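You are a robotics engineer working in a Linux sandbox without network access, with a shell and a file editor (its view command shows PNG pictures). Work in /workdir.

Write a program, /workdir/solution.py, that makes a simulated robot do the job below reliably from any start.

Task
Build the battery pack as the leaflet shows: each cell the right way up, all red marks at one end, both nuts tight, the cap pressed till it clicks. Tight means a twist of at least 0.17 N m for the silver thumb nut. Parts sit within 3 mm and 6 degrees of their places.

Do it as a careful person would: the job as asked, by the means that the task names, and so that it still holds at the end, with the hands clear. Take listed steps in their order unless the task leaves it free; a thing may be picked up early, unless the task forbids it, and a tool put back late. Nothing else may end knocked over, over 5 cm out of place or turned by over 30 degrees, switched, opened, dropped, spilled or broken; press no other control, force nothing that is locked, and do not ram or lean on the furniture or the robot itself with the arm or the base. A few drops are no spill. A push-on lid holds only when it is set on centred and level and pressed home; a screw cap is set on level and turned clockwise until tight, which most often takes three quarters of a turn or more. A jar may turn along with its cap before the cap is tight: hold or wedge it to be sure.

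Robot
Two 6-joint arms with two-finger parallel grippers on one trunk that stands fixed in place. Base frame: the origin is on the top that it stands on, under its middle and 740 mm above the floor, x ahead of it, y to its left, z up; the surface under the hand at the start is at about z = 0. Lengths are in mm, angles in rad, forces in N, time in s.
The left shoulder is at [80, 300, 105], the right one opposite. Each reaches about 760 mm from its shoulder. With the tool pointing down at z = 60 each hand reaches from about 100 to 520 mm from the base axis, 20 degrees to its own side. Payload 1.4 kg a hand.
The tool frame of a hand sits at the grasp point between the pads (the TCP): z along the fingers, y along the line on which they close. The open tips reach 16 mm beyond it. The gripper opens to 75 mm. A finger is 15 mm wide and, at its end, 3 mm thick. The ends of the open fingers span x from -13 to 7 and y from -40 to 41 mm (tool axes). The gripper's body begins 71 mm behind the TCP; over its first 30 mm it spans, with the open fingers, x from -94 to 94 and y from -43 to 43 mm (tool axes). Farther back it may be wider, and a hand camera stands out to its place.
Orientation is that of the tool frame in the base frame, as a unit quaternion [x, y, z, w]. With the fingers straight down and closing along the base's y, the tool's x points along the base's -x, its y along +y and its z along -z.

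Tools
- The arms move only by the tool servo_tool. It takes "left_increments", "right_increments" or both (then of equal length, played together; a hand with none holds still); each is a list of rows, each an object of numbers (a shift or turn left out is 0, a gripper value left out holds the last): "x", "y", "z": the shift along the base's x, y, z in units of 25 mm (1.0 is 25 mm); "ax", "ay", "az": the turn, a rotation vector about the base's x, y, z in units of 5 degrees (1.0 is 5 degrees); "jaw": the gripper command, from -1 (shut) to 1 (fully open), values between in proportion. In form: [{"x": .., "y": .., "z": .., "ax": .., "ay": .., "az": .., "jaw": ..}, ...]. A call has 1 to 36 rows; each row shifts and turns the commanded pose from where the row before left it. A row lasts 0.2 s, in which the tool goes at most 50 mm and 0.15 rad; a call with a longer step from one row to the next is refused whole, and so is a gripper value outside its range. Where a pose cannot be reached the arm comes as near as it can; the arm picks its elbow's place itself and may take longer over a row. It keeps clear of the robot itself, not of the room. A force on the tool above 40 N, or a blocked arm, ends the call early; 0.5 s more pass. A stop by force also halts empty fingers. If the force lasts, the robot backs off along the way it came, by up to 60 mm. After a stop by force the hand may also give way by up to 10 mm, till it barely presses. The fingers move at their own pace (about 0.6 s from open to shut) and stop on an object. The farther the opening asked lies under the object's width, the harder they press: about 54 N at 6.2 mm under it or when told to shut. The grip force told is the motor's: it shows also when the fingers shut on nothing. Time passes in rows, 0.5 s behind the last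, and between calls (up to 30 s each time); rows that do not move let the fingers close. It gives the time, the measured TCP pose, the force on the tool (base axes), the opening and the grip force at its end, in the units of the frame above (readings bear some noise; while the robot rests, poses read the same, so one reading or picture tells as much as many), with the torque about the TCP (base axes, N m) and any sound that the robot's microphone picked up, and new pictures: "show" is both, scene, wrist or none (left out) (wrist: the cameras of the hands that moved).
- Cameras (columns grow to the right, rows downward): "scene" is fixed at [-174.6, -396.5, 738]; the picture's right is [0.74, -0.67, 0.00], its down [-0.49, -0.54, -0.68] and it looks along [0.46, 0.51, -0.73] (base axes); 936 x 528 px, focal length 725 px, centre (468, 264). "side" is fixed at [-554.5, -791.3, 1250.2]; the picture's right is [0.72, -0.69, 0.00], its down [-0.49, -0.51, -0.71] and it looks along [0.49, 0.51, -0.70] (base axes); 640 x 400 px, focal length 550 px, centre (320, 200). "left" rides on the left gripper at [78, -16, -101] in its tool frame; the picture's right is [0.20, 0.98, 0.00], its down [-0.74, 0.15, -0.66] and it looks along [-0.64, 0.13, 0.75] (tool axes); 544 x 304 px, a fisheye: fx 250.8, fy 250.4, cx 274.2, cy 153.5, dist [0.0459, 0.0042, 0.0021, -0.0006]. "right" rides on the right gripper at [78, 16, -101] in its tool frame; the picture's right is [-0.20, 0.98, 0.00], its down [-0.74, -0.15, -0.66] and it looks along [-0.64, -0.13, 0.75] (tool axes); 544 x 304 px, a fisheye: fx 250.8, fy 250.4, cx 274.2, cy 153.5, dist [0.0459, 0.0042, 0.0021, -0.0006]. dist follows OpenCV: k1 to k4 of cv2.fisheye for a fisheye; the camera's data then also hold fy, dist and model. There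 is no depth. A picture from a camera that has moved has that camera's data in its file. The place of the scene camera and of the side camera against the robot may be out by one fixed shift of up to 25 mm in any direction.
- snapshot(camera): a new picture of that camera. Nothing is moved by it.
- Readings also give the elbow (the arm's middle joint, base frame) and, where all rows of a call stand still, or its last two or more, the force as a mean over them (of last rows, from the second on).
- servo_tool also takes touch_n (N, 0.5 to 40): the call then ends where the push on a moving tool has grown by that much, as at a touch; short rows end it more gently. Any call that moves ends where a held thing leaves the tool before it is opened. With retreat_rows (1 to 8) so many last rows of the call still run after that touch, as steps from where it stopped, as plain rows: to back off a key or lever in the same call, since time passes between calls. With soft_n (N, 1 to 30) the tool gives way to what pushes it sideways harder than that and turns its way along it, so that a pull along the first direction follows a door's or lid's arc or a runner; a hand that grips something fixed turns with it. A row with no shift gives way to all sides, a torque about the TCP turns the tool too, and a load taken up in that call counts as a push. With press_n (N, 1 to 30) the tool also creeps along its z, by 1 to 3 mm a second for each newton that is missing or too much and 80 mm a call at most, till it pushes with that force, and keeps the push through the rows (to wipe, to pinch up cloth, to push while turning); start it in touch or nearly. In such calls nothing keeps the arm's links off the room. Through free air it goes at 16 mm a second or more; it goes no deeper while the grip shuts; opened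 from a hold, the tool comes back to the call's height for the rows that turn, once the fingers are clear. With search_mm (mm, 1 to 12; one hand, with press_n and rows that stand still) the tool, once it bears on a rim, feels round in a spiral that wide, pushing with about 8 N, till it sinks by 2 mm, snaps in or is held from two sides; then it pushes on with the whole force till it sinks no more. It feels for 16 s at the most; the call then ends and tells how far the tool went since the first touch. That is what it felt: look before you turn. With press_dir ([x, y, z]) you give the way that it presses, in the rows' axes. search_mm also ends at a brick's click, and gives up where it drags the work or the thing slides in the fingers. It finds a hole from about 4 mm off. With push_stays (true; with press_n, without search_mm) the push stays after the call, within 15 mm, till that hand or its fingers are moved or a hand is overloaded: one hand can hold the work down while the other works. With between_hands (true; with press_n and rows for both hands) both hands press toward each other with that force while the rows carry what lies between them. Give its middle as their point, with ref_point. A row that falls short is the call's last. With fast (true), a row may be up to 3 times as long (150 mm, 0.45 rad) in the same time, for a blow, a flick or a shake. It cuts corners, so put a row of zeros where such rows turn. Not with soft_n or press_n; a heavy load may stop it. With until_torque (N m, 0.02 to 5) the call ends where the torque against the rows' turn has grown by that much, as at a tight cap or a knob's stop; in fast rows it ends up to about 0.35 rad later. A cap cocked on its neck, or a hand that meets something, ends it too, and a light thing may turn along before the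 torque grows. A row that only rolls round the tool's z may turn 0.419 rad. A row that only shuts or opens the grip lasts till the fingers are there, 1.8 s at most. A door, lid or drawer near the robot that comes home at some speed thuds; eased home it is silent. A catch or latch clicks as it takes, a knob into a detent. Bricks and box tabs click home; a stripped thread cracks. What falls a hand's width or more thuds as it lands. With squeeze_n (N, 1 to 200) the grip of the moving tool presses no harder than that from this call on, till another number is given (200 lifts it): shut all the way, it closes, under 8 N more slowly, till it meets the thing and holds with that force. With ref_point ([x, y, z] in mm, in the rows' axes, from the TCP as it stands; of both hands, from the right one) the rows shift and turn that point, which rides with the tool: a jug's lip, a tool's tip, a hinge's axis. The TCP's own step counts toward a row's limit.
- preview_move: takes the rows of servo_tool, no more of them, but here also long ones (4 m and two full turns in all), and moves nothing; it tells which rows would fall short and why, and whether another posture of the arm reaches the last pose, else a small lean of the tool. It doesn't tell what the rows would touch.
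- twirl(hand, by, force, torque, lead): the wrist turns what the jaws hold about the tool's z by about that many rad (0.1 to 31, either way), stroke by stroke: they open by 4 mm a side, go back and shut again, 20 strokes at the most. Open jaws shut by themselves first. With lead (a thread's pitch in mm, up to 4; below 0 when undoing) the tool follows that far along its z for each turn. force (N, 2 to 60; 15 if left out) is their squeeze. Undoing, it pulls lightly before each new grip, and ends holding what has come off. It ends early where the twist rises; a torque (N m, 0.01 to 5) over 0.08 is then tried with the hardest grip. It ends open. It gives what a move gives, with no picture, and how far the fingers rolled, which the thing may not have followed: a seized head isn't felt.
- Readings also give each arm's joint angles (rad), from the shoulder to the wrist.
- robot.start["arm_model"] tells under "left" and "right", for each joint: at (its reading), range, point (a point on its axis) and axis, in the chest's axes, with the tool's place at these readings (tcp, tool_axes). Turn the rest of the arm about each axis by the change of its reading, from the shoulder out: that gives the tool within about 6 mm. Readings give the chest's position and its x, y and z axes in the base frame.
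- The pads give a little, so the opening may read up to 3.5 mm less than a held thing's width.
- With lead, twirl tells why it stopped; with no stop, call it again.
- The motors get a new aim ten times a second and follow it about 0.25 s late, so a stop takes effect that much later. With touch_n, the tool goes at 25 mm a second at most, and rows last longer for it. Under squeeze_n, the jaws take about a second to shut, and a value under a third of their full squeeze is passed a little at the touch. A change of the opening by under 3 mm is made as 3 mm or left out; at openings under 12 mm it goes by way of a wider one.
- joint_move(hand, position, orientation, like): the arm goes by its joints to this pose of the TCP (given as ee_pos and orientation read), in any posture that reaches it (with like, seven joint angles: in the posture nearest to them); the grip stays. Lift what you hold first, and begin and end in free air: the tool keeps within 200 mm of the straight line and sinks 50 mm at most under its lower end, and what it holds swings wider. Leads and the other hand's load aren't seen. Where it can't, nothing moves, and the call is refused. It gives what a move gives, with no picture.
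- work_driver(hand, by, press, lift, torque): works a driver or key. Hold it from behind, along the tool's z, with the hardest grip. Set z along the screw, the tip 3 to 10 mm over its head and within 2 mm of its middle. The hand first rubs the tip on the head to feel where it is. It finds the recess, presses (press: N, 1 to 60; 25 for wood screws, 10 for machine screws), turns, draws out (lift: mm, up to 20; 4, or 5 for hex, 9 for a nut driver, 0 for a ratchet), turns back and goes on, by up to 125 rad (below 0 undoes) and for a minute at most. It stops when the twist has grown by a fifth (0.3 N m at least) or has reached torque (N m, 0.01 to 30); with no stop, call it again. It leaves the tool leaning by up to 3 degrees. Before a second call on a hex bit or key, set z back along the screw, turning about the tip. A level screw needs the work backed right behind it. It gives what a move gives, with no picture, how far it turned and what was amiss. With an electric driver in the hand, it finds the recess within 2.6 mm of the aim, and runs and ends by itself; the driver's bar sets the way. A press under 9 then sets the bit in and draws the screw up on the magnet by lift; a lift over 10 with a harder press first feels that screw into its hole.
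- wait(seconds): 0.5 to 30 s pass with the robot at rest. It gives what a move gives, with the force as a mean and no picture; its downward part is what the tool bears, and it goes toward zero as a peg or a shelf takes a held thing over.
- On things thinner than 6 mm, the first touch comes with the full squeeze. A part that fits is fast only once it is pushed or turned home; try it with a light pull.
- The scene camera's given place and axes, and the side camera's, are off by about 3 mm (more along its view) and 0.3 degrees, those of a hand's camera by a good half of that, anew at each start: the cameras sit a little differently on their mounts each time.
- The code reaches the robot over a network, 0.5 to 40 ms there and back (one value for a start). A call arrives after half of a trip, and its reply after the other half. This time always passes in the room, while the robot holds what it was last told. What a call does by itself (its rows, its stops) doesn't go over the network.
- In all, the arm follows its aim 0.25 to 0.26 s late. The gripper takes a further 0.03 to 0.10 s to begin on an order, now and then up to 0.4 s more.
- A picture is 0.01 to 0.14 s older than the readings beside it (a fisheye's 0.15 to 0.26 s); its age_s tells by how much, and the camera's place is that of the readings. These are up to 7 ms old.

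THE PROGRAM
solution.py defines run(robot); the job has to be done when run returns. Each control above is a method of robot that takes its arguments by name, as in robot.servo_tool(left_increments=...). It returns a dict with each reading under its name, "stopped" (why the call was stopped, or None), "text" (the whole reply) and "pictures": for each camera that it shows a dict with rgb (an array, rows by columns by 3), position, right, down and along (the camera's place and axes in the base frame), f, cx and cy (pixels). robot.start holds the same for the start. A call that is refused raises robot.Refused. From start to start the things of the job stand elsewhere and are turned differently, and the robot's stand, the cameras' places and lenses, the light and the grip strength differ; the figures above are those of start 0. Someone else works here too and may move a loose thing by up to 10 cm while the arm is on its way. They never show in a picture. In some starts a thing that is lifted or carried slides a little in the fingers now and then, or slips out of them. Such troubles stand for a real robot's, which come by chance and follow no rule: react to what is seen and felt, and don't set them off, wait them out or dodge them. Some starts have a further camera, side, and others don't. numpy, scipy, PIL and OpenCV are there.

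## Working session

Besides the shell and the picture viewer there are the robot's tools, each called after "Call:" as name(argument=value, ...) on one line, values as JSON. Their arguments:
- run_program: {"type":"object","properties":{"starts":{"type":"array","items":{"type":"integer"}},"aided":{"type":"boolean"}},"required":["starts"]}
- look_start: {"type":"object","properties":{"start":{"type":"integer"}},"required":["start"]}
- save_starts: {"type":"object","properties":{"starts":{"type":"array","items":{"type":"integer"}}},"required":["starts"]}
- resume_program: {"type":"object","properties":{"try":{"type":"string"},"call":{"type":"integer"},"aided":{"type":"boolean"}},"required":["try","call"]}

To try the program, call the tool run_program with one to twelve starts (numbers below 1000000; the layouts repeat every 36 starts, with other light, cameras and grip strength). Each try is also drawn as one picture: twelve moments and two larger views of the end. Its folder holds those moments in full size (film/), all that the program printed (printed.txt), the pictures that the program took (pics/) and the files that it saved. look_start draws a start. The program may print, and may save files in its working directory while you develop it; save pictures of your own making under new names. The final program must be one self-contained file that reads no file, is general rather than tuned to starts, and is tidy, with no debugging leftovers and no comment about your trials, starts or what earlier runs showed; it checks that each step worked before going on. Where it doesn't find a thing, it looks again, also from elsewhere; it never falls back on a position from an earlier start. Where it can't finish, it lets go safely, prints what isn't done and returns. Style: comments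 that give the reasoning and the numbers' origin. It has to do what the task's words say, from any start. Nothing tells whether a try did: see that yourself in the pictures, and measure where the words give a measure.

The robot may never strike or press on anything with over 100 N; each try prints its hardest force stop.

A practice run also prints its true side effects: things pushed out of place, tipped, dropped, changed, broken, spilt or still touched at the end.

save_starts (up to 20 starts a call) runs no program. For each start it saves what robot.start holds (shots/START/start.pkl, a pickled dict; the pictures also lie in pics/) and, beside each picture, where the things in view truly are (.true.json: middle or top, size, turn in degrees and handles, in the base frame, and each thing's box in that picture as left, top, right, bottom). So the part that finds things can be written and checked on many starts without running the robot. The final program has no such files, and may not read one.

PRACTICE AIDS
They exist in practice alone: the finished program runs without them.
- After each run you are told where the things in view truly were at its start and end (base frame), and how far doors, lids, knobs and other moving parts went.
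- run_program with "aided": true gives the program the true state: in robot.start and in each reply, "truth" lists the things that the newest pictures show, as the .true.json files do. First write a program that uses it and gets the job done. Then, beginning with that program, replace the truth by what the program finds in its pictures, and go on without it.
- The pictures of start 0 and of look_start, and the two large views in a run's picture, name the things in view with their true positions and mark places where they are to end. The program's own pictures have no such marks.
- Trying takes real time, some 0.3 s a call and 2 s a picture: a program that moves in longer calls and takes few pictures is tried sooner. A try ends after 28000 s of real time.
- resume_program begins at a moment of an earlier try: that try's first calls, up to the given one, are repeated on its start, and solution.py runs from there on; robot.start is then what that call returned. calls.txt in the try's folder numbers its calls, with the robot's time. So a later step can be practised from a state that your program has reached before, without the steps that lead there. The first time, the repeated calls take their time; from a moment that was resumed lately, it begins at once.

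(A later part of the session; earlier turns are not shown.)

```bash
cd /workdir && cat src/85_handle.py
```

```text
# ---------------------------------------------------------------- handling

FLEX = 0.4          # mm that the links give under a light push, unseen by the motors


class Handler(Scene):
    """Takes parts and sets them into the case."""

    spoilt = None       # a part whose grip has proved no good

    def ways(self, place, case=None):
        """The ways in, as poses of the part: where it is let go, where it enters, and above."""
        case = self.belief.where(self.case) if case is None else case
        heights = (place.release, (place.release + place.above) / 2, place.above)
        return np.array([[case @ place.pose(z) @ S for z in heights] for S in likenesses(place.kind)])

    def park(self, hand):
        if np.abs(self.belief.joints[hand] - parked(hand)).max() > 0.1:
            self.travel(hand, parked(hand))

    def withdraw(self, hand, by, up=EZ):
        """Draws the hand back in the plane of its fingers, as far as the joints allow."""
        goals = [backed(self.belief.where(hand), part * by, hand, up) for part in (1, 0.8, 0.6, 0.4, 0.2)]
        self.glide(hand, next((M for M in goals if joint_room(ik(M, hand)) > 0), goals[-1]), 60)

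    def close_in(self, hand, thing, grip, up=EZ):
        """Brings the open fingers round a thing, looking at it on the way."""
        def goal(by):
            return backed(self.belief.where(thing) @ grip.tool, by, hand, up)

        self.travel(hand, goal(LIFT), grip.open)
        if not self.see(hand, thing)[0]:
            self.glide(hand, goal(30))
            if not self.see(hand, thing, need=0.34)[0]:     # a glare lowers a fit to this; bare table gives 0 to 0.2
                if thing.parent is None:
                    self.refuted.append((thing.kind, self.belief.where(thing)[:2, 3]))
                    self.belief.forget(thing)
                raise Lost(f"the {thing.kind} is not where it was")
        M = self.belief.where(thing)
        if thing.parent is None and thing.kind not in ("cell", "panel") and abs(M[2, 3]) < 2.5 and tilt(M) < 5 * DEG:
            self.belief.rest(thing, 0, 0.3, 0.3)
        self.glide(hand, goal(20))
        self.see(hand, thing)
        self.glide(hand, goal(3), 40)
        self.settle(hand, goal(0))
        note('grip miss', np.round(log(inv(goal(0)) @ self.belief.where(hand))[:3], 1))

    def take(self, hand, thing, grip, up=EZ):
        belief, giver = self.belief, thing.parent
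        self.close_in(hand, thing, grip, up)
        self.shut(hand, thing, grip)
        if giver:
            self.jaws(giver, self.grasps[giver] + 22)
            self.withdraw(giver, LIFT, -belief.where(giver)[:3, 2])
        else:
            self.withdraw(hand, LIFT)
        self.see(hand, thing)

    def hand_over(self, giver, end, ways):
        """Holds a part out between the arms, and the other hand takes it by its top (1) or its other end (-1)."""
        thing, taker, free = self.held(giver), OTHER[giver], end * EZ
        choices = END_GRIPS[end] if thing.kind == "cell" else GRIPS[thing.kind]
        shows = np.tile(np.eye(4), (6000, 1, 1))
        shows[:, :3, :3] = Rotation.random(len(shows), random_state=RNG).as_matrix()
        shows[:, :3, 3] = RNG.uniform((230, -120, 190), (400, 120, 300), (len(shows), 3))
        costs = np.maximum(*(strain(shows @ inv(thing.pose) @ shift(z=-by), giver) for by in (0, LIFT)))
        costs -= SIDE[taker] * (shows[:, 1, :3] @ free)
        tools, room = np.array([grip.tool for grip in choices]), Room(self, giver)
        for i in np.nonzero(costs < -0.3)[0]:
            both = np.maximum(strain(shows[i] @ tools, taker), strain(shows[i] @ shift(*LIFT * free) @ tools, taker))
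            costs[i] += np.sort(both)[len(both) // 5] - 10
        best = (np.inf,)
        for i in np.argsort(costs)[:8]:
            q, up = ik(shows[i] @ inv(thing.pose), giver), shows[i, :3, :3] @ free
            if costs[i] < np.inf and room.clearance(q, self.width(giver) + 22, self.load(giver)) > 12:
                cost, grip = Planner(self, taker, thing, q).carry(choices, shows[i], ways, best[0], up)
                best = (cost, q, grip, up) if grip else best
        if best[0] == np.inf:
            raise Stuck("the hands cannot meet")
        _, q, grip, up = best
        note('show', fk(q, giver)[:3, 3].round(), up.round(1), round(best[0], 2))
        self.travel(giver, q)
        self.see(giver, thing)
        self.take(taker, thing, grip, up)
        self.park(giver)

    def plan(self, place, things):
        """The best of some parts for a place: cost, hand, part and grip."""
        ways, need, best, serves = self.ways(place), -1 if place.flipped else 1, (np.inf, None, None, None), {}
        for thing, hand in itertools.product(things, HANDS):
            M, planner = self.belief.where(thing), Planner(self, hand, thing)
            plans = [(0, grips_on(thing.kind, M), ways if M[2, 2] > 0.7 else None)]
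            if thing.kind == "cell":
                lying, upper = abs(M[2, 2]) < 0.7, int(np.sign(M[2, 2]))
                serves = serves or {h: Planner(self, h, thing).serves(END_GRIPS[need], ways) for h in HANDS}
                plans = [(0, END_GRIPS[need], ways)] if upper == need and not lying else []
                # Each hand-over changes the hand and the end that is held. Standing cells are kept for
                # the places that need none.
                for end, choices in (SIDE_GRIPS if lying else {upper: END_GRIPS[upper]}).items():
                    plans.append((4 * (lying != place.flipped)
                                  + (8 + serves[hand] if end == need else 4 + serves[OTHER[hand]]), choices, None))
            for extra, choices, onward in plans:
                cost, grip = planner.carry(choices, M, onward, best[0] - extra)
                best = (cost + extra, hand, thing, grip) if grip else best
        return best

    def shut(self, hand, thing, grip):
        belief, before = self.belief, self.belief.where(hand)
        edgewise = thing.kind == "panel" and grip.width > 10       # it would buckle under the full squeeze
        width = self.grasps[hand] = self.jaws(hand, 0, squeeze_n=6 if edgewise else 200)
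        note('width', width, 'of', grip.width)
        if not grip.width - 4.5 < width < grip.width + 2.5:
            raise Stuck(f"the fingers missed the {thing.kind}")
        # The pads centre and align the part; along them it stays about where it was.
        pads = grip.tool @ shift(z=TIP - 4)
        crept = adjoint(grip.tool) @ log(inv(before) @ belief.where(hand))
        belief.grasp(thing, hand, spread_at(pads, 0.4, 3, 0.4, 6, 1.5, 6) + 0.4 * np.outer(crept, crept))
        self.spoilt = None
        off = log(inv(shift(z=TIP - 4)) @ thing.pose @ pads)
        J = np.zeros((6, len(belief.cov)))
        J[:, thing.slot] = adjoint(inv(pads))
        belief.learn(J[1::2], -off[1::2], (0.25, 1.2 * DEG, 1.2 * DEG))

    def miss(self, thing, goal):
        """How far a part is from a pose in the case, in the case's axes."""
        now = inv(self.belief.where(self.case)) @ self.belief.where(thing)
        return np.r_[(now - goal)[:3, 3], rotvec(now @ inv(goal))]

    def lower(self, hand, place, z, slack=1.8):
        """Lowers the held part to a height, with a light push. False if it is caught above it."""
        def above():
            return self.miss(self.held(hand), place.pose(z))[2]

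        self.play({hand: self.line(hand, shift(z=-above() - 2) @ self.aims[hand], 25)})
        note('lower', z, self.miss(self.held(hand), place.pose(z))[:3].round(1))
        return above() < slack

    def goes_in(self, hand, place):
        depths = [*np.arange(place.entry - 5, place.release + 3, -12), place.release]
        return all(self.lower(hand, place, z) for z in depths)

    def way_in(self, hand, place):
        """The number of the best way in for the part as it is held, or None."""
        thing = self.held(hand)
        return Planner(self, hand, thing).put_down(Grip(inv(thing.pose), self.width(hand), 0, 0), self.ways(place))[1]

    def approach(self, hand, place):
        """Brings the held part over its place, after a look at the pack. Returns the tool's pose as a
        function of the part's height, and how the part is turned."""
        belief, thing, way = self.belief, self.held(hand), self.way_in(hand, place)
        if way is None:
            raise Stuck(f"the {thing.kind} cannot be brought to its place in this grip")
        turned = likenesses(place.kind)[way]

        def goal(z):
            return belief.where(self.case) @ place.pose(z) @ turned @ inv(thing.pose)

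        # A frame, board or cover in the hand hides the pack, so that is looked at from beside it.
        sides = [shift(z=abs(y) / 7) @ goal(max(place.above, 110) if y else place.above) @ shift(y=y * SIDE[hand])
                 for y in (0, 65, -65)[place.kind in SLABS:]]
        for M in sides:
            if strain(M, hand) < np.inf and Room(self, hand).clearance(ik(M, hand), self.width(hand), self.load(hand)) > -1:
                self.travel(hand, M)
                if self.see(hand, self.case, thing)[0]:
                    break
        else:
            raise Lost("the case is not where it was")
        if np.linalg.norm((goal(place.above) - belief.where(hand))[:3, 3]) > 12:
            self.travel(hand, goal(place.above))
        return goal, turned

    def feel_rim(self, hand, place, goal):
        """Sight cannot tell a shallow hole from its rim, so the part is first set on the rim on purpose.
        A nut's place is surest across the pads, and the others' rims are broadest across the case."""
        belief, thing = self.belief, self.held(hand)
        across = belief.where(hand if place.kind == "nut" else self.case)[:2, 1]
        for by, depth in ((5, 4), (-5, 4), (5, 8)):
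            self.glide(hand, shift(*by * across) @ goal(place.entry + 4), 40)
            self.see(hand, self.case, thing)
            self.settle(hand, shift(*by * across) @ goal(place.entry + 4), 1.2, 3, 0)
            touched = not self.lower(hand, place, place.entry - depth, 0)
            if touched:
                belief.touch(thing, self.case, place.entry - FLEX)
                note('touch', self.miss(thing, place.pose(place.entry))[:3].round(1))
            self.glide(hand, shift(z=6 if touched else depth + 4) @ belief.where(hand), 40)
            if touched:
                return
        raise Stuck(f"the {thing.kind} touches nothing at its place")

    def enter(self, hand, place, goal):
        """The joints slip by about a millimetre at a time, more than some parts have room for. One that is caught
        on a rim is lifted and tried again, each time where the hole is likeliest after the tries so far."""
        thing, hover = self.held(hand), place.entry + 4
        reach = 0 if place.kind in ("cell", "nut") else thing.shape.corners[:, :2].max()
        offsets = grid(*[np.arange(-4, 4.1, 0.25)] * 2)
        odds, jammed, shallow = 1 / (2 + (offsets ** 2).sum(1)) ** 2, 0, place.entry - place.seat < 11
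        if shallow:
            self.feel_rim(hand, place, goal)
        for k in range(24):
            aside = shift(*self.belief.where(self.case)[:2, :2] @ offsets[odds.argmax()])
            self.glide(hand, aside @ goal(hover), 40)
            shifted = abs(self.width(hand) - self.grasps[hand]) > 2.5
            if k % 3 == 0 or jammed or shifted:
                self.settle(hand, aside @ goal(hover), 1.2, 4, reach)
                if not self.see(hand, self.case, thing)[1] and shifted or jammed > 2:
                    break
            self.settle(hand, aside @ goal(hover), 0.7, 6, reach)
            note('hover', self.miss(thing, place.pose(hover))[:3].round(1))
            if self.goes_in(hand, place):
                return
            miss = self.miss(thing, place.pose(place.entry))
            jammed += miss[2] < -3
            if shallow and miss[2] > 1.2:       # nothing stands above the rim, so the first touch was too low
                self.belief.touch(thing, self.case, place.entry - FLEX)
            odds *= 1 - 0.75 * np.exp(-((offsets - miss[:2]) ** 2).sum(1) / 0.8)
            self.glide(hand, shift(z=max(4 - miss[2], 3)) @ self.belief.where(hand), 40)
        self.spoilt = thing
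        raise Stuck(f"the {thing.kind} does not go in")

    def release(self, hand, place, turned):
        """Lets go, and looks whether the part sits in its place. If not, it counts as loose again."""
        belief, thing = self.belief, self.held(hand)
        seat = place.pose(place.release if place.kind == "nut" else place.seat) @ turned
        self.jaws(hand, self.grasps[hand] + 9)
        belief.reset(thing, self.case, seat, spread(1, 1, 2, 4, 4, 2))
        shown = False
        for by in (30, 25, 25):
            if not shown:
                self.withdraw(hand, by)
                shown = self.see(hand, self.case, thing)[1]
        miss = self.miss(thing, seat)
        note('seated', shown, miss[:3].round(1), (miss[3:] / DEG).round(1))
        if not shown or np.linalg.norm(miss[:2]) > 2.7 or abs(miss[2]) > 2.7 or np.linalg.norm(miss[3:5]) > 5 * DEG:
            belief.hand_to(thing, None, spread(1, 1, 1, 2, 2, 2))
            raise Stuck(f"the {thing.kind} does not sit in its place")
        belief.reset(thing, self.case, seat, spread(0.25, 0.25, 0.5, 0.3, 0.3, 0.2))
        thing.place = place

    def insert(self, hand, place):
        goal, turned = self.approach(hand, place)
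        self.enter(hand, place, goal)
        self.release(hand, place, turned)
```

```bash
cd /workdir && cat src/60_motion.py src/70_scene.py
```

```text
# ------------------------------------------------------------------ motion

ROW_TIME = 0.2
ROW_SHIFT, ROW_TURN = 46, 0.14          # just under what a row may do
FULL_OPEN = 75


class Stuck(Exception):
    """A move or a step cannot go on as it was planned."""


class Lost(Stuck):
    """A part is not where it was believed to be."""


def gap(bodies, points, limit=20.0):
    """The least distance from the bodies to the points, up to a limit."""
    for M, solid in bodies:
        off = points - carry(M, solid.centre)
        near = points[np.einsum("ij,ij->i", off, off) < (solid.radius + max(limit, 0)) ** 2]
        if len(near):
            limit = min(limit, solid.distance((near - M[:3, 3]) @ M[:3, :3]).min())
    return limit


ARM_SKINS = {solid: solid.skin(9) for solid in
             [s for _, s in FINGERS + list(ARM_BODY)] + HAND_BODY + list(CAMERA_BOX.values())}

# The robot's mast stands on a foot at the origin and leans back by 23 degrees.
MAST = np.concatenate([prism(0, 0, 58, (0, 60), 16).skin(8),
                       carry(shift(z=60) @ turn(y=-23 * DEG), prism(0, 0, 30, (0, 500)).skin(14))])


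class Room:
    """What one arm has to keep clear of; the other arm as it stands, or in the posture `beside`."""

    def __init__(self, arms, hand, but=(), beside=None):
        belief, other = arms.belief, OTHER[hand]
        self.hand = hand
        clouds = [carry(belief.where(t), t.shape.skin) for t in belief.things if t not in (*but, *belief.family(hand))]
        near = arm_solids(belief.true_joints(other) if beside is None else beside, other, arms.width(other))
        near.append((link_poses(belief.true_joints(hand), hand)[0], ARM_BODY[0][1]))
        clouds += [carry(M, ARM_SKINS[solid]) for M, solid in near] + [MAST]
        land = np.c_[MAP_XY[::2, ::2].reshape(-1, 2), arms.ground[::2, ::2].ravel()]
        self.wood = land[land[:, 2] == WOOD_TOP]
        self.hard = np.concatenate(clouds + [land[(land[:, 2] > 0) & (land[:, 2] != WOOD_TOP)]])

    def clearance(self, q, width, load=(), wood=False):
        """The room left round the arm at true joints q; the fingertips may reach the table."""
        bodies = arm_solids(q, self.hand, width)[2:]
        tool = fk(q, self.hand)
        points = self.wood if wood else self.hard
        points = points[np.abs(points[:, :2] - tool[:2, 3]).max(1) < 330]
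        tips = [b for b in bodies if b[1].corners[:, 2].max() == TIP]
        bulk = [b for b in bodies if b[1].corners[:, 2].max() != TIP]
        lowest = min(carry(M, solid.corners)[:, 2].min() for M, solid in bulk)
        # Far from the fingertips the shapes and their places are less sure, hence the 2 mm.
        return gap(tips + [(tool @ M, solid) for M, solid in load], points, min(gap(bulk, points), lowest + 4) - 2)


def backed(tool, by, hand, up=EZ):
    """Tool poses drawn back upward, but in the plane of their fingers. Far out, the wrist comes to its stop as
    the hand rises; there the fingers tip outward, which eases the wrist by nearly twice that angle."""
    y, out = tool[..., :3, 1], tool.copy()
    out[..., :3, 3] += by * unit(up - (y @ up)[..., None] * y)
    q = np.nan_to_num(ik(out, hand)).reshape(-1, 6)
    tip = 0.6 * ramp(by, 5, 15) * np.maximum(q[:, 3:4] - Q_HIGH[3] + 0.14, 0)
    tips = Rotation.from_rotvec(tip * np.c_[np.sin(q[:, 0]), -np.cos(q[:, 0]), 0 * tip]).as_matrix()
    out[..., :3, :3] = tips.reshape(y.shape + (3,)) @ out[..., :3, :3]
    return out


def row(a, b):
    step = np.r_[(b - a)[:3, 3] / 25, rotvec(b @ inv(a)) / (5 * DEG)]
    return dict(zip(("x", "y", "z", "ax", "ay", "az"), step.tolist()))


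def jaw(width):
    return float(np.clip(2 * width / FULL_OPEN - 1, -1, 1))


def eased(count):
    """Fractions of a way for so many rows, gentle at both ends."""
    t = np.arange(1, count + 1) / count
    return 0.35 * t + 0.65 * (0.5 - 0.5 * np.cos(np.pi * t))


class Arms:
    """Moves the two arms, to true poses, and keeps the belief in step with the readings."""

    def __init__(self, robot):
        self.robot, self.reply = robot, robot.start
        self.belief = Belief(robot.start)
        self.aims = {hand: read_pose(robot.start, hand) for hand in HANDS}      # where the rows have left off
        self.ground = np.zeros(MAP_XY.shape[:2])
        self.grasps = {}        # each hand's width as it last shut on a part
        self.failures = 0       # in the step at hand

    def width(self, hand):
        return self.reply[hand + "_gripper_width"]

    def held(self, hand):
        return next((t for t in self.belief.things if t.parent == hand), None)

    def load(self, hand):
        thing = self.held(hand)
        return [(thing.pose, solid) for solid in thing.shape.solids] if thing else []

    def call(self, tool, **arguments):
        try:
            self.reply = getattr(self.robot, tool)(**arguments)
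        except self.robot.Refused as refusal:
            raise Stuck(f"{tool} was refused: {refusal}") from refusal
        self.belief.follow({hand: read_joints(self.reply, hand) for hand in HANDS})
        for hand, thing in zip(HANDS, map(self.held, HANDS)):
            if thing and self.width(hand) < self.grasps[hand] / 2:
                self.aims = {h: read_pose(self.reply, h) for h in HANDS}
                self.belief.hand_to(thing, None, spread(20, 20, 20, 9, 9, 9))
                self.belief.forget(thing)
                raise Lost(f"the {thing.kind} slipped from the fingers")
        return self.reply

    def balks(self, hand, poses, width):
        """Asks the robot whether it would stop the hand for its own body at true poses, or 5 mm nearer to it."""
        nearer = shift(*5 * unit(arm_base(hand) - poses[0, :3, 3])[:2])
        goals = np.array([q - self.belief.error(hand, q) for q in ik(nearer @ poses[::-1], hand)])
        path = [self.aims[hand]] + [fk(q, hand) for q in [*np.linspace(self.belief.joints[hand], goals[0], 9), *goals]]
        rows = [dict(row(a, b), jaw=jaw(width)) for a, b in zip(path, path[1:])]
        try:
            return "robot's body" in self.robot.preview_move(**{hand + "_increments": rows})["text"]
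        except self.robot.Refused:
            return True

    def play(self, paths, widths=None, **options):
        """Runs poses, as the readings would give them, as rows. Returns why it stopped early, or None."""
        count = max(map(len, paths.values()))
        for first in range(0, count, 36):
            arguments = {}
            for hand, path in paths.items():
                rows = arguments[hand + "_increments"] = []
                for M in (list(path) + [path[-1]] * (count - len(path)))[first:first + 36]:
                    rows.append(row(self.aims[hand], M))
                    self.aims[hand] = M
                if hand in (widths or {}):
                    rows[0]["jaw"] = jaw(widths[hand])
            reply = self.call("servo_tool", **arguments, **options)
            short = "out of reach" in reply["text"]
            for hand in paths:
                if reply["stopped"] or short or "press_n" in options or "soft_n" in options:
                    self.aims[hand] = read_pose(reply, hand)
            if reply["stopped"] or short:
                return reply["stopped"] or "out of reach"
        return None

    def as_read(self, hand, M):
        """The joint readings at which the tool truly has this pose."""
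        q = ik(M, hand)
        if joint_room(q) < -0.06:
            raise Stuck("a pose is out of reach")
        return q - self.belief.error(hand, q)

    def joint_rows(self, hand, postures, pace=1.0):
        knots = np.array([ik(self.aims[hand], hand)] + list(postures))
        knots[0] = self.belief.joints[hand] if np.isnan(knots[0]).any() else knots[0]
        fine = np.concatenate([np.linspace(a, b, 12, endpoint=False) for a, b in zip(knots, knots[1:])] + [knots[-1:]])
        poses = [fk(q, hand) for q in fine]
        effort = np.cumsum([0] + [max(np.linalg.norm((b - a)[:3, 3]) / ROW_SHIFT,
                                      np.linalg.norm(rotvec(b @ inv(a))) / ROW_TURN, 1e-6)
                                  for a, b in zip(poses, poses[1:])])
        at = effort[-1] * eased(int(1.42 * effort[-1] / pace) + 2)
        return [fk(q, hand) for q in np.stack([np.interp(at, effort, column) for column in fine.T], 1)]

    def route(self, hand, goal, width):
        """True postures that lead to a goal posture with room to spare."""
        room, start, load = Room(self, hand), self.belief.true_joints(hand), self.load(hand)

        def clear(q):
            low = min([carry(fk(q, hand) @ M, s.corners)[:, 2].min() for M, s in load] + [fk(q, hand)[2, 3] - TIP])
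            return min(room.clearance(q, width, load), low - WOOD_TOP + 12, own_gap(fk(q, hand), q, hand))

        def tightest(way, floor):
            least = 20
            for a, b in zip([start] + way, way):
                for q in np.linspace(a, b, int(np.abs(b - a) @ (24, 22, 20, 12, 10, 6)) + 2)[1:]:
                    # Near its ends a way need have no more room than they have.
                    ends = [c - 1.5 + 12 * np.abs(q - end).max() for end, c in ((start, first), (goal, last))]
                    least = min(least, clear(q) - min(12, *ends))
                    if least < floor:
                        return least
            return least

        def raised(q, by):
            return np.clip(q - by * np.array([0, 0.55, 0.45, 0, 0, 0]), Q_LOW + 0.15, Q_HIGH - 0.25)

        def drawn(q):
            back = ik(backed(fk(q, hand), 45, hand), hand)
            return back if joint_room(back) > 0.05 else raised(q, 0.15)

        first, last = clear(start), clear(goal)
        ways = [[goal], [drawn(start), drawn(goal), goal]] + [
            [raised(start, a), raised(goal, b), goal] for a, b in ((0.15, 0.15), (0.35, 0.35), (0.35, 0), (0, 0.35), (0.6, 0.6))]
        ways.append([drawn(start), raised(drawn(start), 0.25), raised(drawn(goal), 0.25), drawn(goal), goal])
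        best, best_way = -np.inf, None
        for i in range(100):
            if i < len(ways):
                way = ways[i]
            else:       # none of the plain ways will do, so the best one is bent at random
                vias = best_way[:-1] or np.linspace(start, goal, 4)[1:3]
                way = [raised(q + RNG.normal(0, RNG.choice((0.04, 0.1, 0.25)), 6), 0) for q in vias] + [goal]
            # With the wrist over the base, the robot would swing the arm round the other way.
            if all(np.linalg.norm((link_poses(q, hand)[4][:3, 3] - arm_base(hand))[:2]) > 60 for q in way[:-1]):
                best, best_way = max((best, best_way), (tightest(way, best), way), key=lambda b: b[0])
            if best >= (-1 if i < len(ways) - 1 else -4):
                break
        if best < -7:
            raise Stuck("there is no free way for the arm")
        return best_way

    def travel(self, hand, goal, width=None):
        """Goes through free air to a true pose or posture."""
        goal = ik(goal, hand) if goal.ndim == 2 else goal
        if joint_room(goal) < -0.06:
            raise Stuck("a pose is out of reach")
        for _ in range(3):
            way = self.route(hand, goal, max(self.width(hand), width or 0))
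            postures = [np.clip(q - self.belief.error(hand, q), Q_LOW + 0.01, Q_HIGH - 0.01) for q in way]
            stop = self.play({hand: self.joint_rows(hand, postures)}, None if width is None else {hand: width})
            if stop != "out of reach":
                break
        if stop:
            raise Stuck(f"the {hand} arm stopped on its way: {stop}")

    def line(self, hand, goal, speed):
        """Rows straight from where the rows left off to a pose in reading terms, at so many mm a second."""
        start = self.aims[hand]
        count = max(np.linalg.norm((goal - start)[:3, 3]) / (speed * ROW_TIME),
                    1.5 * np.linalg.norm(rotvec(goal @ inv(start))) / ROW_TURN)
        return [blend(start, goal, t) for t in eased(int(count) + 1)]

    def glide(self, hand, goal, speed=70, width=None, **options):
        """Goes straight to a true pose. Returns why it stopped early, or None."""
        rows = self.line(hand, fk(self.as_read(hand, goal), hand), speed)
        return self.play({hand: rows}, None if width is None else {hand: width}, **options)

    def settle(self, hand, goal, tolerance=1.0, tries=5, reach=20):
        """Friction leaves the tool a millimetre or two off. Small steps work that off, sideways above all,
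        for the held part or else the fingertips, out to `reach` from their middle."""
        held = self.held(hand)
        tip = np.array([0, 0, TIP]) if held is None else held.pose[:3, 3]
        for _ in range(tries):
            now = self.belief.where(hand)
            off, turned = carry(now, tip) - carry(goal, tip), rotvec(now @ inv(goal))
            if np.linalg.norm(off[:2]) + reach * abs(turned[2]) < tolerance and abs(off[2]) < max(tolerance, 1.3):
                return True
            step = self.aims[hand] @ exp(0.7 * log(inv(now) @ goal))
            if joint_room(ik(step, hand)) < 0.005 or self.play({hand: [step]}):
                break
        return False

    def jaws(self, hand, width, **options):
        self.play({hand: [self.aims[hand]] * 2}, {hand: width}, **options)
        return self.width(hand)

    def look(self, *hands):
        self.play({hand: [self.aims[hand]] for hand in hands}, show="wrist")
        views = [View(self.reply, hand) for hand in hands]
        for view in views:
            self.belief.aim(view)
        return views
# ----------------------------------------------------------- looking round

def parked(hand):
    return np.array([0.25 * SIDE[hand], -0.35, 0.1, 1.4, 0, 0])


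def survey_postures(hand):
    """With the wrist bent so, the camera looks straight down from some 360 mm, past the shut fingers."""
    for bend, bases in ((-1, (10, 35, 62, -15, -42)), (1, (-62, -35, -10, 15, 42))):
        for i, base in enumerate(bases):
            shoulder, elbow = ((0.25, -0.2), (-0.1, 0.2))[i % 2]
            yield np.array([base * DEG, shoulder, elbow, 1.45, 0.72 * bend, 1.6 * bend + 0.2 * SIDE[hand]])


def footprint_gap(poses, points):
    """How far the nearest of some points is from the case's outline, for each of its poses."""
    local = (points[..., :2] - poses[..., None, :2, 3]) @ poses[..., :2, :2]
    return np.linalg.norm(np.maximum(np.abs(local) - (LONG[1], WIDE[1]), 0), axis=-1).min(-1)


class Scene(Arms):
    """Adds the finding of the parts."""

    def __init__(self, robot):
        super().__init__(robot)
        self.bare = np.zeros(self.ground.shape, np.uint8)
        self.raised = {}        # outlines of parts that lay on something unseen
        self.refuted = []       # kinds and places where a close look showed nothing
        self.missing = dict.fromkeys(COUNTS, 0)     # how often a kind was sought in vain

    @property
    def case(self):
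        return next((t for t in self.belief.things if t.kind == "case"), None)

    def loose(self, kind=None):
        return [t for t in self.belief.things if t.parent is None and t.kind != "case" and kind in (None, t.kind)]

    def seated(self):
        return sorted((t for t in self.belief.things if t.place), key=lambda t: t.pose[2, 3])

    def top(self):
        """What shows best where the pack stands: the topmost of case, frame, board and cover."""
        return ([self.case] + [t for t in self.seated() if t.kind in SLABS])[-1]

    def astray(self, thing):
        """Whether a loose part lies on the pack."""
        x, y, z = middle(thing.kind, inv(self.belief.where(self.case)) @ self.belief.where(thing))
        return abs(x) < LONG[1] + 5 and abs(y) < WIDE[1] + 5 and z > 20

    def see(self, hand, *things, need=0.45):
        """Takes a picture and finds these things in it. Says of each whether it showed."""
        view, = self.look(hand)
        return [self.find(view, thing, need) for thing in things]

    def find(self, view, thing, need):
        belief = self.belief
        if thing.parent in HANDS:       # it may have slid or swung between the pads
            pads = inv(thing.pose) @ shift(z=TIP - 4)
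            slacks = [spread_at(pads, k, 0.3, k, 1, 2.5 * k, 1) for k in (3, 8)]
            belief.shake(thing, spread_at(pads, 0.15, 0.03, 0.15, 0.05, 0.5, 0.05))
        elif thing.parent is None:      # it may have been pushed along the table
            slacks = [spread_at(pose(belief.where(thing)[:3, :3].T), k, k, 1, 1, 1, k) for k in (4, 13)]
        else:                           # it may be caught above its seat
            slacks = [spread(1.5, 1.5, k, 4, 4, 3) for k in (3, 9)]
        if thing is not self.case:
            return belief.observe(view, thing, need, slacks=slacks).good
        # Of the case and the part on top of it, the one that shows more edges leads.
        belief.aim(view)
        shown, top = False, self.top()
        edges = {t: len(Trace(view, t.shape, belief.where(t), belief.bodies(but=[t])).s) for t in (thing, top)}
        for part in sorted(edges, key=edges.get, reverse=True):
            shown |= belief.observe(view, part, need, thing, () if shown or edges[part] < 40 else slacks).good
        # Cells hide much of the case, but show its place as well.
        cells = [t for t in self.seated() if t.kind == "cell" and top is thing and edges[thing] < 70]
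        return sum([belief.observe(view, cell, 0.6).good for cell in cells]) > 2 or shown

    def both(self, postures):
        stop = self.play({hand: self.joint_rows(hand, [postures[hand]]) for hand in HANDS}, dict.fromkeys(HANDS, 0))
        if stop:
            raise Stuck(f"the arms stopped while looking round: {stop}")

    def look_round(self):
        """Pictures of the whole table; each further time from other places."""
        belief, views, high, swing = self.belief, [], np.array([0.2, -0.35, 1.45, 0, 0]), np.zeros(6)
        if belief.white:
            swing[0] = RNG.uniform(-0.15, 0.15)
            for hand in HANDS:
                self.travel(hand, np.r_[0, high])
        else:
            self.both({hand: np.r_[belief.joints[hand][0], high] for hand in HANDS})
        for postures in zip(*map(survey_postures, HANDS)):
            self.both(dict(zip(HANDS, postures + swing)))
            views += self.look(*HANDS)
        self.both({hand: parked(hand) for hand in HANDS})
        if belief.white:
            calibrate(views, copy.deepcopy(belief))
        else:
            belief.white = {hand: table_colour([v for v in views if v.hand == hand]) for hand in HANDS}
            calibrate(views, belief)
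        return views

    def doubt(self, kind, M):
        """Other kits have parts much like the nuts and the cap, so those have to fit well at first."""
        again = sum(k == kind and np.linalg.norm(at - M[:2, 3]) < 15 for k, at in self.refuted)
        return {"nut": 0.66, "cap": 0.57}.get(kind, 0.36) * 0.88 ** min(self.missing[kind], 3) + 0.06 * again ** 2

    def find_pack(self, mosaics):
        """Looks for the pack's red marks near where it stood, in case it has been moved."""
        belief, top = self.belief, self.top()
        old, rise = belief.where(self.case), inv(belief.where(self.case)) @ belief.where(top)
        marks = {"board": 84, "cover": 93}.get(top.kind, CASE_TOP)
        near = np.linalg.norm(MAP_XY - old[:2, 3], axis=-1) < 170
        clues = (("red", marks, MARKS, boxes((-68, -52, -8, 8)), 0.5),)
        best = 0.4, None
        for k, M in enumerate([old] + [M for _, M in candidates(mosaics, 360, clues, 10, near)]):
            others = [(M @ t.pose, solid) for t in self.seated() if t is not top for solid in t.shape.solids]
            fit = Fit(best_views(mosaics.views, M, 4), top.shape, M @ rise, spread(3, 3, 3, 1.5, 1.5, 4), others, 1.2)
            best = max(best, (fit.quality + 0.08 * (k == 0), fit.pose @ inv(rise)), key=lambda b: b[0])
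        note('pack', round(best[0], 2), None if best[1] is None else log(inv(old) @ best[1]).round(2))
        if best[1] is None:
            raise Lost("the pack is not to be seen")
        belief.reset(self.case, None, best[1], spread(3, 3, 4, 4, 4, 3))

    def add_parts(self, mosaics, kinds, looks, within=IN_REACH, askew=False):
        wanted = {kind: COUNTS[kind] - sum(t.kind == kind for t in self.belief.things) for kind in kinds}
        for kind, M, merit in detect(mosaics, wanted, self.belief.bodies(), self.doubt, looks, within, askew):
            note('found', kind, M[:3, 3].round(), round(heading(M) / DEG), round(tilt(M) / DEG), round(merit, 2))
            self.belief.add(kind, M, spread(3, 3, 4, 4, 4, 3))

    def survey(self):
        """Looks over the whole table and finds the pack and all loose parts anew."""
        belief = self.belief
        mosaics = Mosaics(self.look_round())
        for thing in self.loose():
            if not self.astray(thing):
                belief.forget(thing)
        if self.case and self.case.parent is None:
            self.find_pack(mosaics)
        self.add_parts(mosaics, COUNTS, LOOKS)
        sought = [kind for kind in COUNTS if self.missing[kind] and kind != "case"]
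        if sought and self.case:        # a part that does not show may have fallen over, or onto the pack
            on_pack = footprint_gap(belief.where(self.case), MAP_XY[..., None, :]) < 10
            level = max(carry(belief.where(t), t.shape.solids[0].corners)[:, 2].max() for t in belief.family(self.case))
            self.add_parts(mosaics, sought, FALLEN, askew=True)
            self.add_parts(mosaics, sought, lifted(LOOKS + FALLEN, level), on_pack, True)
        if not self.case:
            self.missing["case"] += 1
            raise Lost("the case is not to be seen")
        if self.case.parent is None:
            belief.rest(self.case, 0, 0.2, 0.1)
        self.ground = terrain(mosaics.views, belief.bodies())
        self.bare = ((self.ground == 0) & IN_REACH & (np.linalg.norm(MAP_XY, axis=-1) > 66)).astype(np.uint8)
        for hand in HANDS:      # the robot's feet look like the table
            fill(self.bare, arm_base(hand) + grid((-70, 60), (-110, 110), (0,)), 0)
        outlines = {t: carry(belief.where(t), t.shape.corners) for t in self.loose() if t.kind in SLABS}
        self.raised = {t: at for t, at in outlines.items() if (at - t.shape.corners)[:, 2].max() > 6}
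        # The large parts, of known size, tell the arms' errors better than specks can.
        large = [self.top()] + self.loose("frame") + self.loose("cover")
        for view in mosaics.views:
            belief.follow(view.joints)
            for thing in large:
                if view in best_views(mosaics.views, belief.where(thing), 6):
                    belief.observe(view, thing, 0.6)
        belief.follow({hand: read_joints(self.reply, hand) for hand in HANDS})
```

```bash
cd /workdir && cat src/80_plan.py src/88_fasten.py src/90_job.py
```

```text
# ---------------------------------------------------------------- planning

class Grip:
    """A way to hold a part: the tool's pose in the part's axes and the width between the pads."""

    def __init__(self, tool, width, spare, cost):
        self.tool, self.width, self.cost = tool, width, cost
        self.open = min(width + 2 * spare, FULL_OPEN)


PITCHES = (0, 8, 16, 24, 32, 42, -12, -24)      # degrees; above 0 the fingers lean away from the camera
ROUND = range(0, 360, 15)
ACROSS, ALONG = (0, 180), (90, 270)


def grips(z, width, headings, offsets=(0,), pitches=PITCHES, spare=7, base=np.eye(4), cost=0.0):
    """Grips from above whose fingertips, 15 mm wide, end at height z."""
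    return [Grip(base @ shift(x, 0, z + 7 * abs(np.sin(p * DEG))) @ turn(z=h * DEG) @ turn(y=-p * DEG) @ DOWN
                 @ shift(x=1.5, z=-TIP), width, spare, cost + (p / 30) ** 2 + (x / 40) ** 2)
            for x in offsets for h in headings for p in pitches]


SLAB_OFFSETS = (0, 14, -14, 28, -28, 42, -42)
GRIPS = {
    "case": grips(19, 58, ACROSS, (0, 14, -14, 28, -28), spare=9) + grips(25, 58, ACROSS, (0, 14, -14), (0, -8), 9, cost=1),
    "panel": grips(30, 2, ACROSS, (0, 14, -14, 26, -26), spare=9),
    "cell": grips(CELL_HALF - 14, 18, ROUND),
    "frame": grips(-1, 58, ACROSS, SLAB_OFFSETS, spare=9),
    "board": grips(-2, 58, ACROSS, SLAB_OFFSETS, spare=9),
    "cover": grips(1, 58, ACROSS, SLAB_OFFSETS, spare=9),
    "red plate": grips(4, 33.4, ACROSS) + grips(4, 15, ALONG),
    "black plate": grips(4, 33.4, ACROSS) + grips(4, 15, ALONG),
    "blue plate": grips(4, 33.4, ACROSS) + grips(4, 39, ALONG),
    "nut": grips(3, 23.5, ROUND, spare=6),
    "cap": grips(4, 13, ACROSS) + grips(4, 21.4, ALONG, cost=0.5),
}
# The pack is held by one end, the hand leaning far out, clear of the hand that turns the other end's nut.
HOLDS = {end: [grip for z in (14, 8) for heading, pitches in ((90 + 90 * end, (46, 42, 54)), (90 - 90 * end, (-44, -54)))
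               for grip in grips(z, 58, (heading,), (60 * end,), pitches, 9)] for end in (1, -1)}
# Cells are held at the red end (1) or the other (-1). A lying one is taken beyond the cradle's rails.
END_GRIPS = {1: GRIPS["cell"], -1: grips(CELL_HALF - 14, 18, ROUND, base=FLIP)}
SIDE_GRIPS = {end: grips(-3.5, 18, ACROSS, (30 * end,), base=inv(LYING)) for end in (1, -1)}


@functools.lru_cache
def fallen_grips(kind, axis, sign):
    """Grips across the outline of a part that lies with another side up: this axis of its own."""
    base = pose(np.roll(np.eye(3), -axis - 1, 1) * (1, sign, sign))
    corners = carry(inv(base), SHAPES[kind].corners)
    low, high = corners.min(0), corners.max(0)
    size, base, out = high - low, base @ shift(*(low + high)[:2] / 2), []
    for k in np.nonzero(size[:2] < 60)[0]:
        out += grips(max(high[2] - 8, low[2] - 2), size[k], ACROSS, (0, 26, -26)[:3 if size[1 - k] > 60 else 1],
                     base=base @ turn(z=(1 - k) * np.pi / 2))
    return out


def grips_on(kind, M):
    """The grips that a part offers as it lies."""
    if kind == "cell":
        return SIDE_GRIPS[1] + SIDE_GRIPS[-1] if abs(M[2, 2]) < 0.7 else END_GRIPS[np.sign(M[2, 2])]
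    axis = np.abs(M[2, :3]).argmax()
    return GRIPS[kind] if M[2, 2] > 0.7 else fallen_grips(kind, axis, np.sign(M[2, axis]))


def likenesses(kind):
    """The turns about its z after which a part is the same."""
    return [turn(z=a * DEG) for a in {"cell": ROUND, "nut": ROUND, "case": (0,), "board": (0,), "cover": (0,)}
            .get(kind, ACROSS)]


class Place:
    """Where a part belongs in the case. Heights are those of its underside, over the table."""

    def __init__(self, kind, x, y, seat, entry, above, flipped=False, release=None):
        self.kind, self.x, self.y, self.flipped = kind, x, y, flipped
        self.seat, self.entry, self.above = seat, entry, above
        self.release = seat if release is None else release

    def pose(self, z):
        M = shift(self.x, self.y, z + (CELL_HALF if self.kind == "cell" else 0))
        return M @ FLIP if self.flipped else M


# The leaflet's steps 2 to 10, in order. Rows of cells count from the case's red end.
PLACES = ([Place("panel", 0, y, 12, CASE_TOP, 66) for y in (SLOT_Y, -SLOT_Y)]
          + [Place("cell", x, y, 4.5, CASE_TOP, 74, flipped=x in (-12, 36), release=21) for x, y in CELL_HOLES]
          + [Place("frame", 0, 0, 63, STUD_TOP, 110)]
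          + [Place(kind, x, 0, 69.3, 73, 90) for kind, x in (("red plate", -36), ("blue plate", 0), ("black plate", 36))]
          + [Place("board", 0, 0, 81.2, STUD_TOP, 110), Place("cover", 0, 0, 84.5, STUD_TOP, 110)]
          + [Place("nut", x, 0, 93, STUD_TOP, 110, release=99) for x in STUDS]
          + [Place("cap", PLUG_X, 0, 93, 102, 110)])


def strain(poses, hand):
    """A cost for tool poses near the joints' stops or the arm's own body; infinite beyond them."""
    q = ik(poses, hand)
    room, own = joint_room(q), own_gap(poses, q, hand)
    return np.where((room > 0.05) & (own > -20), 2 * ramp(room, 0.25, 0.05) ** 2 + 4 * ramp(own, 30, -20) ** 2, np.inf)


def site_cost(poses):
    """A hand can roll all round while pointing down only 140 to 370 mm from its base. So the pack is best
    built between the arms, with one end toward each, and out of the way of the mast."""
    centre, axis = poses[..., :2, 3], poses[..., :2, 0] * np.sign(poses[..., 1:2, 0])
    cost = 6 * ramp(np.abs(poses[..., 0, 0]), 0.3, 0.9) + 8 * ramp(centre[..., 0], 230, 150)
    for hand in HANDS:
        to = centre - arm_base(hand)[:2]
        stud = np.linalg.norm(to + SIDE[hand] * STUDS[1] * axis, axis=-1)
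        cost += 6 * (ramp(stud, 335, 400) + ramp(stud, 210, 140) + 2 * ramp(np.linalg.norm(to, axis=-1), 385, 520))
        holds = [np.where(end * poses[..., 1, 0] * SIDE[hand] > 0, strain(poses @ HOLDS[end][0].tool, hand), 9)
                 for end in HOLDS]
        cost += 1.5 * np.min(holds, 0)
    return cost


class Planner:
    """Rates poses of a hand that handles a thing. The other arm is parked, or `beside` it as it takes it."""

    def __init__(self, arms, hand, thing, beside=None):
        self.arms, self.hand, self.thing, self.known = arms, hand, thing, {}
        self.whim = min(arms.failures, 3)       # after a failure, chance helps to choose another grip
        family = arms.belief.family(thing)
        self.skin = np.concatenate([carry(np.eye(4) if t is thing else t.pose, t.shape.skin) for t in family])
        self.room = Room(arms, hand, family, parked(OTHER[hand]))
        self.taking = self.room if beside is None else Room(arms, hand, family, beside)
        self.mount, self.blockers = arms.belief.mount(hand), arms.belief.bodies(but=family)

    def blindness(self, poses, source):
        """A cost for other parts that would hide the thing from the hand's camera."""
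        points = carry(source, self.skin[::len(self.skin) // 30 + 1]) + 2 * EZ
        return 8 * ramp(np.mean([hidden((M @ self.mount)[:3, 3], points, self.blockers) for M in poses]), 0.3, 0.8)

    def crowding(self, poses, width, taking=True):
        """A cost for too little room round the hand; infinite where it would hit something."""
        key = (np.round(poses, 1).tobytes(), width)
            room, postures = self.taking if taking else self.room, ik(poses, self.hand)
            hard = min(room.clearance(q, width) for q in postures)
            if hard > -0.5 and own_gap(poses, postures, self.hand).min() < 35 and self.arms.balks(self.hand, poses, width):
                hard = -1
            soft = room.clearance(postures[0], width, wood=True) if taking and hard > -0.5 else 9
            self.known[key] = 3 * ramp(hard, 7, 0) ** 2 + 2 * ramp(soft, 3, -3) if hard > -0.5 else np.inf

    def fits(self, grip):
        """Whether the part itself leaves room for the hand's body."""
        return gap([(grip.tool @ M, s) for M, s in hand_solids(self.hand, grip.width)[len(FINGERS):]], self.skin) > 4

    def put_down(self, grip, ways, bound=np.inf, prices=0):
        """The cheapest of some ways, each a stack of the part's poses from its place up: cost, number."""
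        poses = ways @ grip.tool
        costs, best = strain(poses, self.hand).max(1) + prices, (bound, None)
        for i in np.argsort(costs):
            if costs[i] >= best[0]:
                break
            best = min(best, (costs[i] + self.crowding(poses[i], grip.width + 6, False), i), key=lambda b: b[0])
        return best

    def serves(self, choices, ways):
        """The least cost of putting a cell in, however it came into the hand."""
        return min(grip.cost + self.put_down(grip, ways)[0] for grip in choices[:len(PITCHES)])

    def carry(self, choices, source, ways=None, bound=np.inf, up=EZ, prices=0):
        """The cheapest grip with which the part can be taken and put down: cost, grip."""
        tools = source @ np.array([grip.tool for grip in choices])
        picks = np.stack([backed(tools, by, self.hand, up) for by in (0, 15, LIFT)], 1)
        first = strain(picks, self.hand).max(1) + [grip.cost for grip in choices]
        first += RNG.uniform(0, self.whim, len(first))
        least = first.copy()
        for i in np.nonzero(np.isfinite(first))[0] if ways is not None else ():
            least[i] += (strain(ways @ choices[i].tool, self.hand).max(1) + prices).min()
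        best = bound, None
        for i in np.argsort(least):
            if least[i] >= best[0]:
                break
            if self.fits(choices[i]):
                cost = first[i] + self.blindness(picks[i, 1:], source)
                cost += self.crowding(picks[i], choices[i].open) if cost < best[0] else 0
                if ways is not None and cost < best[0]:
                    more, way = self.put_down(choices[i], ways, best[0] - cost, prices)
                    cost += np.inf if way is None else more
                best = min(best, (cost, choices[i]), key=lambda b: b[0])
        return best


LIFT = 42       # clear of racks and stands, and far enough off to see a part whole
# ------------------------------------------------------------- nuts and cap

PITCH = 1.0         # mm a turn, as the 6 mm studs have it
TWIST = 0.3         # N m; the task's 0.17 and a margin for the friction in the wrist's reading
NUT_GRIP = GRIPS["nut"][0]


class Fastener(Mover):
    """Turns the nuts and presses the cap on."""

    def hold(self, hand, end):
        """Holds the pack by one end, lest it turn along with a nut."""
        _, grip = Planner(self, hand, self.case).carry(HOLDS[end], self.belief.where(self.case))
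        if grip is None:
            raise Stuck("the pack cannot be held where it stands")
        self.close_in(hand, self.case, grip)
        if abs(self.jaws(hand, 0) - grip.width) > 4:
            raise Lost("the fingers missed the pack")
        self.belief.shake(self.case, spread(1.5, 1.5, 0.5, 1, 1, 1.5))

    def let_go(self, hand):
        self.jaws(hand, self.width(hand) + 16)
        self.belief.shake(self.case, spread(1.5, 1.5, 0.5, 1, 1, 1.5))
        self.belief.rest(self.case, 0, 0.2, 0.1)
        self.withdraw(hand, LIFT)
        self.park(hand)

    def screw(self, hand, nut, turns):
        """Turns a nut that is on its stud clockwise, stroke by stroke. True once it is tight."""
        belief = self.belief

        def tool(angle, lift=0):
            # A nut's own heading is of no account, and it is never quite as low as it may seem.
            x, y, z = belief.where(nut)[:3, 3]
            return shift(x, y, z + lift) @ turn(z=angle) @ NUT_GRIP.tool

        def sweep(start, end, step, lift=0, **options):
            angles = np.linspace(start, end, int(abs(end - start) / step) + 2)[1:]
            return self.play({hand: [fk(self.as_read(hand, tool(a, lift)), hand) for a in angles]}, **options)

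        def angle_now():
            return low + (heading(belief.where(hand) @ inv(NUT_GRIP.tool)) - low + 1) % (2 * np.pi) - 1

        angles, room = np.arange(0, 360, 4) * DEG, Room(self, hand, belief.family(self.case))
        postures = ik(np.array([tool(a) for a in angles]), hand)
        free = [joint_room(q) > 0.1 and room.clearance(q, NUT_GRIP.open) > 8 for q in postures]
        spans = [(free[i:] + free[:i] + [False]).index(False) for i in range(len(free))]
        low = angles[np.argmax(spans)]
        high = low + (max(spans) - 1) * 4 * DEG
        note('span', round(low / DEG), round(high / DEG))
        if high - low < 45 * DEG:
            raise Stuck("the hand has no room to turn the nut")
        self.travel(hand, tool(high, 25), NUT_GRIP.open)
        self.see(hand, self.case, nut)
        self.glide(hand, tool(high), 40)
        left, tight = turns * 2 * np.pi, False
        while True:
            self.settle(hand, tool(high), 1, 4, 0)
            if abs(self.jaws(hand, 0) - NUT_GRIP.width) > 3:
                raise Lost("the nut is not on its stud")
            # A stop comes 0.25 s late, so the last turn and a half go slowly.
            near = nut.pose[2, 3] < nut.place.seat + 1.5 * PITCH
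            end = max(low, high - left)
            while not tight and angle_now() > end + 4 * DEG:
                before = angle_now()
                stop = sweep(before, end, 0.04 if near else 0.13, -2, until_torque=TWIST)
                note('stroke', round((before - angle_now()) / DEG), stop, self.reply[hand + '_moment'], nut.pose[2, 3].round(1))
                # A stop may come from friction. A tight nut stops the hand twice in one place.
                tight = bool(stop) and before - angle_now() < 12 * DEG and before < high - 2 * DEG
            done = high - angle_now()
            left -= done
            nut.pose[2, 3] = max(nut.pose[2, 3] - PITCH * done / (2 * np.pi), nut.place.seat)
            self.jaws(hand, NUT_GRIP.open)
            if tight or left < 20 * DEG:
                break
            sweep(angle_now(), high, 0.13)
        self.withdraw(hand, LIFT)
        self.see(hand, self.case, nut)
        note('nut', nut.pose[:3, 3].round(1), tight)
        return tight

    def run_down(self, place, tight):
        """The hand on a nut's side screws it down until it is tight, or else to within a millimetre or two
        of the cover."""
        nut = next(t for t in self.seated() if t.place is place)
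        if self.failures > 1:       # the table is nearly bare by now, so there may be a better site
            self.site_case()
        hand, holder = HANDS if self.belief.where(self.case)[1, 0] * place.x > 0 else HANDS[::-1]
        self.park(hand)
        self.hold(holder, -np.sign(place.x))
        for _ in range(3):
            turns = (nut.pose[2, 3] - place.seat) / PITCH
            stopped = self.screw(hand, nut, turns + (3 if tight else -1))
            done = nut.pose[2, 3] < place.seat + 2 and (stopped or not tight)
            if done:
                break
        self.park(hand)
        self.let_go(holder)
        if not done:
            raise Stuck("the nut does not go down")

    def goes_in(self, hand, place):
        """The cap slips 2 mm over its plug and then has to be pressed. The arm gives by about 2 mm for each
        newton, so the aim sinks in small steps, by 60 mm at most, until the click is heard."""
        if place.kind != "cap":
            return super().goes_in(hand, place)
        if not self.lower(hand, place, place.entry - 2, 1.2):
            return False
        clicked, rest = False, self.reply[hand + "_contact_force"][2]
        for _ in range(24):
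            stop = self.play({hand: self.line(hand, shift(z=-2.5) @ self.aims[hand], 10)})
            clicked = any(word in str(self.reply.get("heard")) for word in ("snap", "click"))
            note('press', self.miss(self.held(hand), place.pose(93)).round(2), self.reply[hand + '_contact_force'], clicked)
            if clicked or stop or self.reply[hand + "_contact_force"][2] - rest > 30:
                break
        self.glide(hand, self.belief.where(hand), 20)
        return clicked
# --------------------------------------------------------------------- job

TRIES = 6           # for each step


class Job(Fastener):
    def fit(self, place):
        self.insert(self.bring(place), place)

    def steps(self):
        """Words and deeds, in the leaflet's order. One nut alone would lever the cover up as it is tightened,
        so the first is only run near the cover and is tightened last."""
        *parts, first, second, cap = PLACES
        fits = {place: (f"put in the {place.kind} at x {place.x}, y {place.y} of the case", self.fit, place)
                for place in PLACES}
        return ([("find the parts", self.survey), ("set the case between the arms", self.site_case)]
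                + [fits[place] for place in parts]
                + [fits[first], ("run the first nut down", self.run_down, first, False),
                   fits[second], ("tighten the second nut", self.run_down, second, True),
                   ("tighten the first nut", self.run_down, first, True), fits[cap]])

    def back_off(self):
        """Frees the hands from wherever a failure left them. A part in a hand stays there."""
        for hand in sorted(HANDS, key=lambda h: self.held(h) is not None):
            tool = self.belief.where(hand)
            if self.held(hand) is None and np.abs(self.belief.joints[hand] - parked(hand)).max() > 0.1:
                self.jaws(hand, self.width(hand) + 12)
                self.withdraw(hand, LIFT, EZ if tool[2, 3] < 170 else -tool[:3, 2])
            elif tool[2, 3] < 170:
                self.withdraw(hand, LIFT)
            self.park(hand)

    def attempt(self, deed, *arguments):
        """Does a step. After a failure it backs off, looks round if something was lost, and tries again."""
        trouble, lost = None, False
        for self.failures in range(TRIES):
            try:
                if trouble:
                    self.back_off()
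                if lost and deed != self.survey:
                    self.survey()
                lost = False
                return deed(*arguments)
            except Stuck as failure:
                trouble, lost = failure, lost or isinstance(failure, Lost)
                note('FAILED', failure)
                print(f"{self.reply['t']:.0f} s: {failure}")
        raise trouble

    def finish(self):
        """Sets down whatever is still held and draws both hands clear."""
        self.back_off()
        for hand in filter(self.held, HANDS):
            thing = self.held(hand)
            poses, prices = self.spots(thing, range(100, 461, 20), range(-400, 401, 20), range(0, 360, 30))
            if thing.kind == "cell":
                poses = poses @ shift(z=CELL_HALF) @ (FLIP if inv(thing.pose)[2, 3] < 0 else np.eye(4))
            self.relocate(thing, poses, prices)
            self.park(hand)


def run(robot):
    job = Job(robot)
    steps = job.steps()
    try:
        while steps:
            job.attempt(*steps[0][1:])
            del steps[0]
        print("The pack is built.")
    except Stuck as failure:
        print(f"Stopped, as {failure}. Not done:", *(words for words, *_ in steps), sep="\n  ")
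    try:
        job.attempt(job.finish)
    except Stuck as failure:
        print(f"The hands could not be drawn clear, as {failure}.")
```

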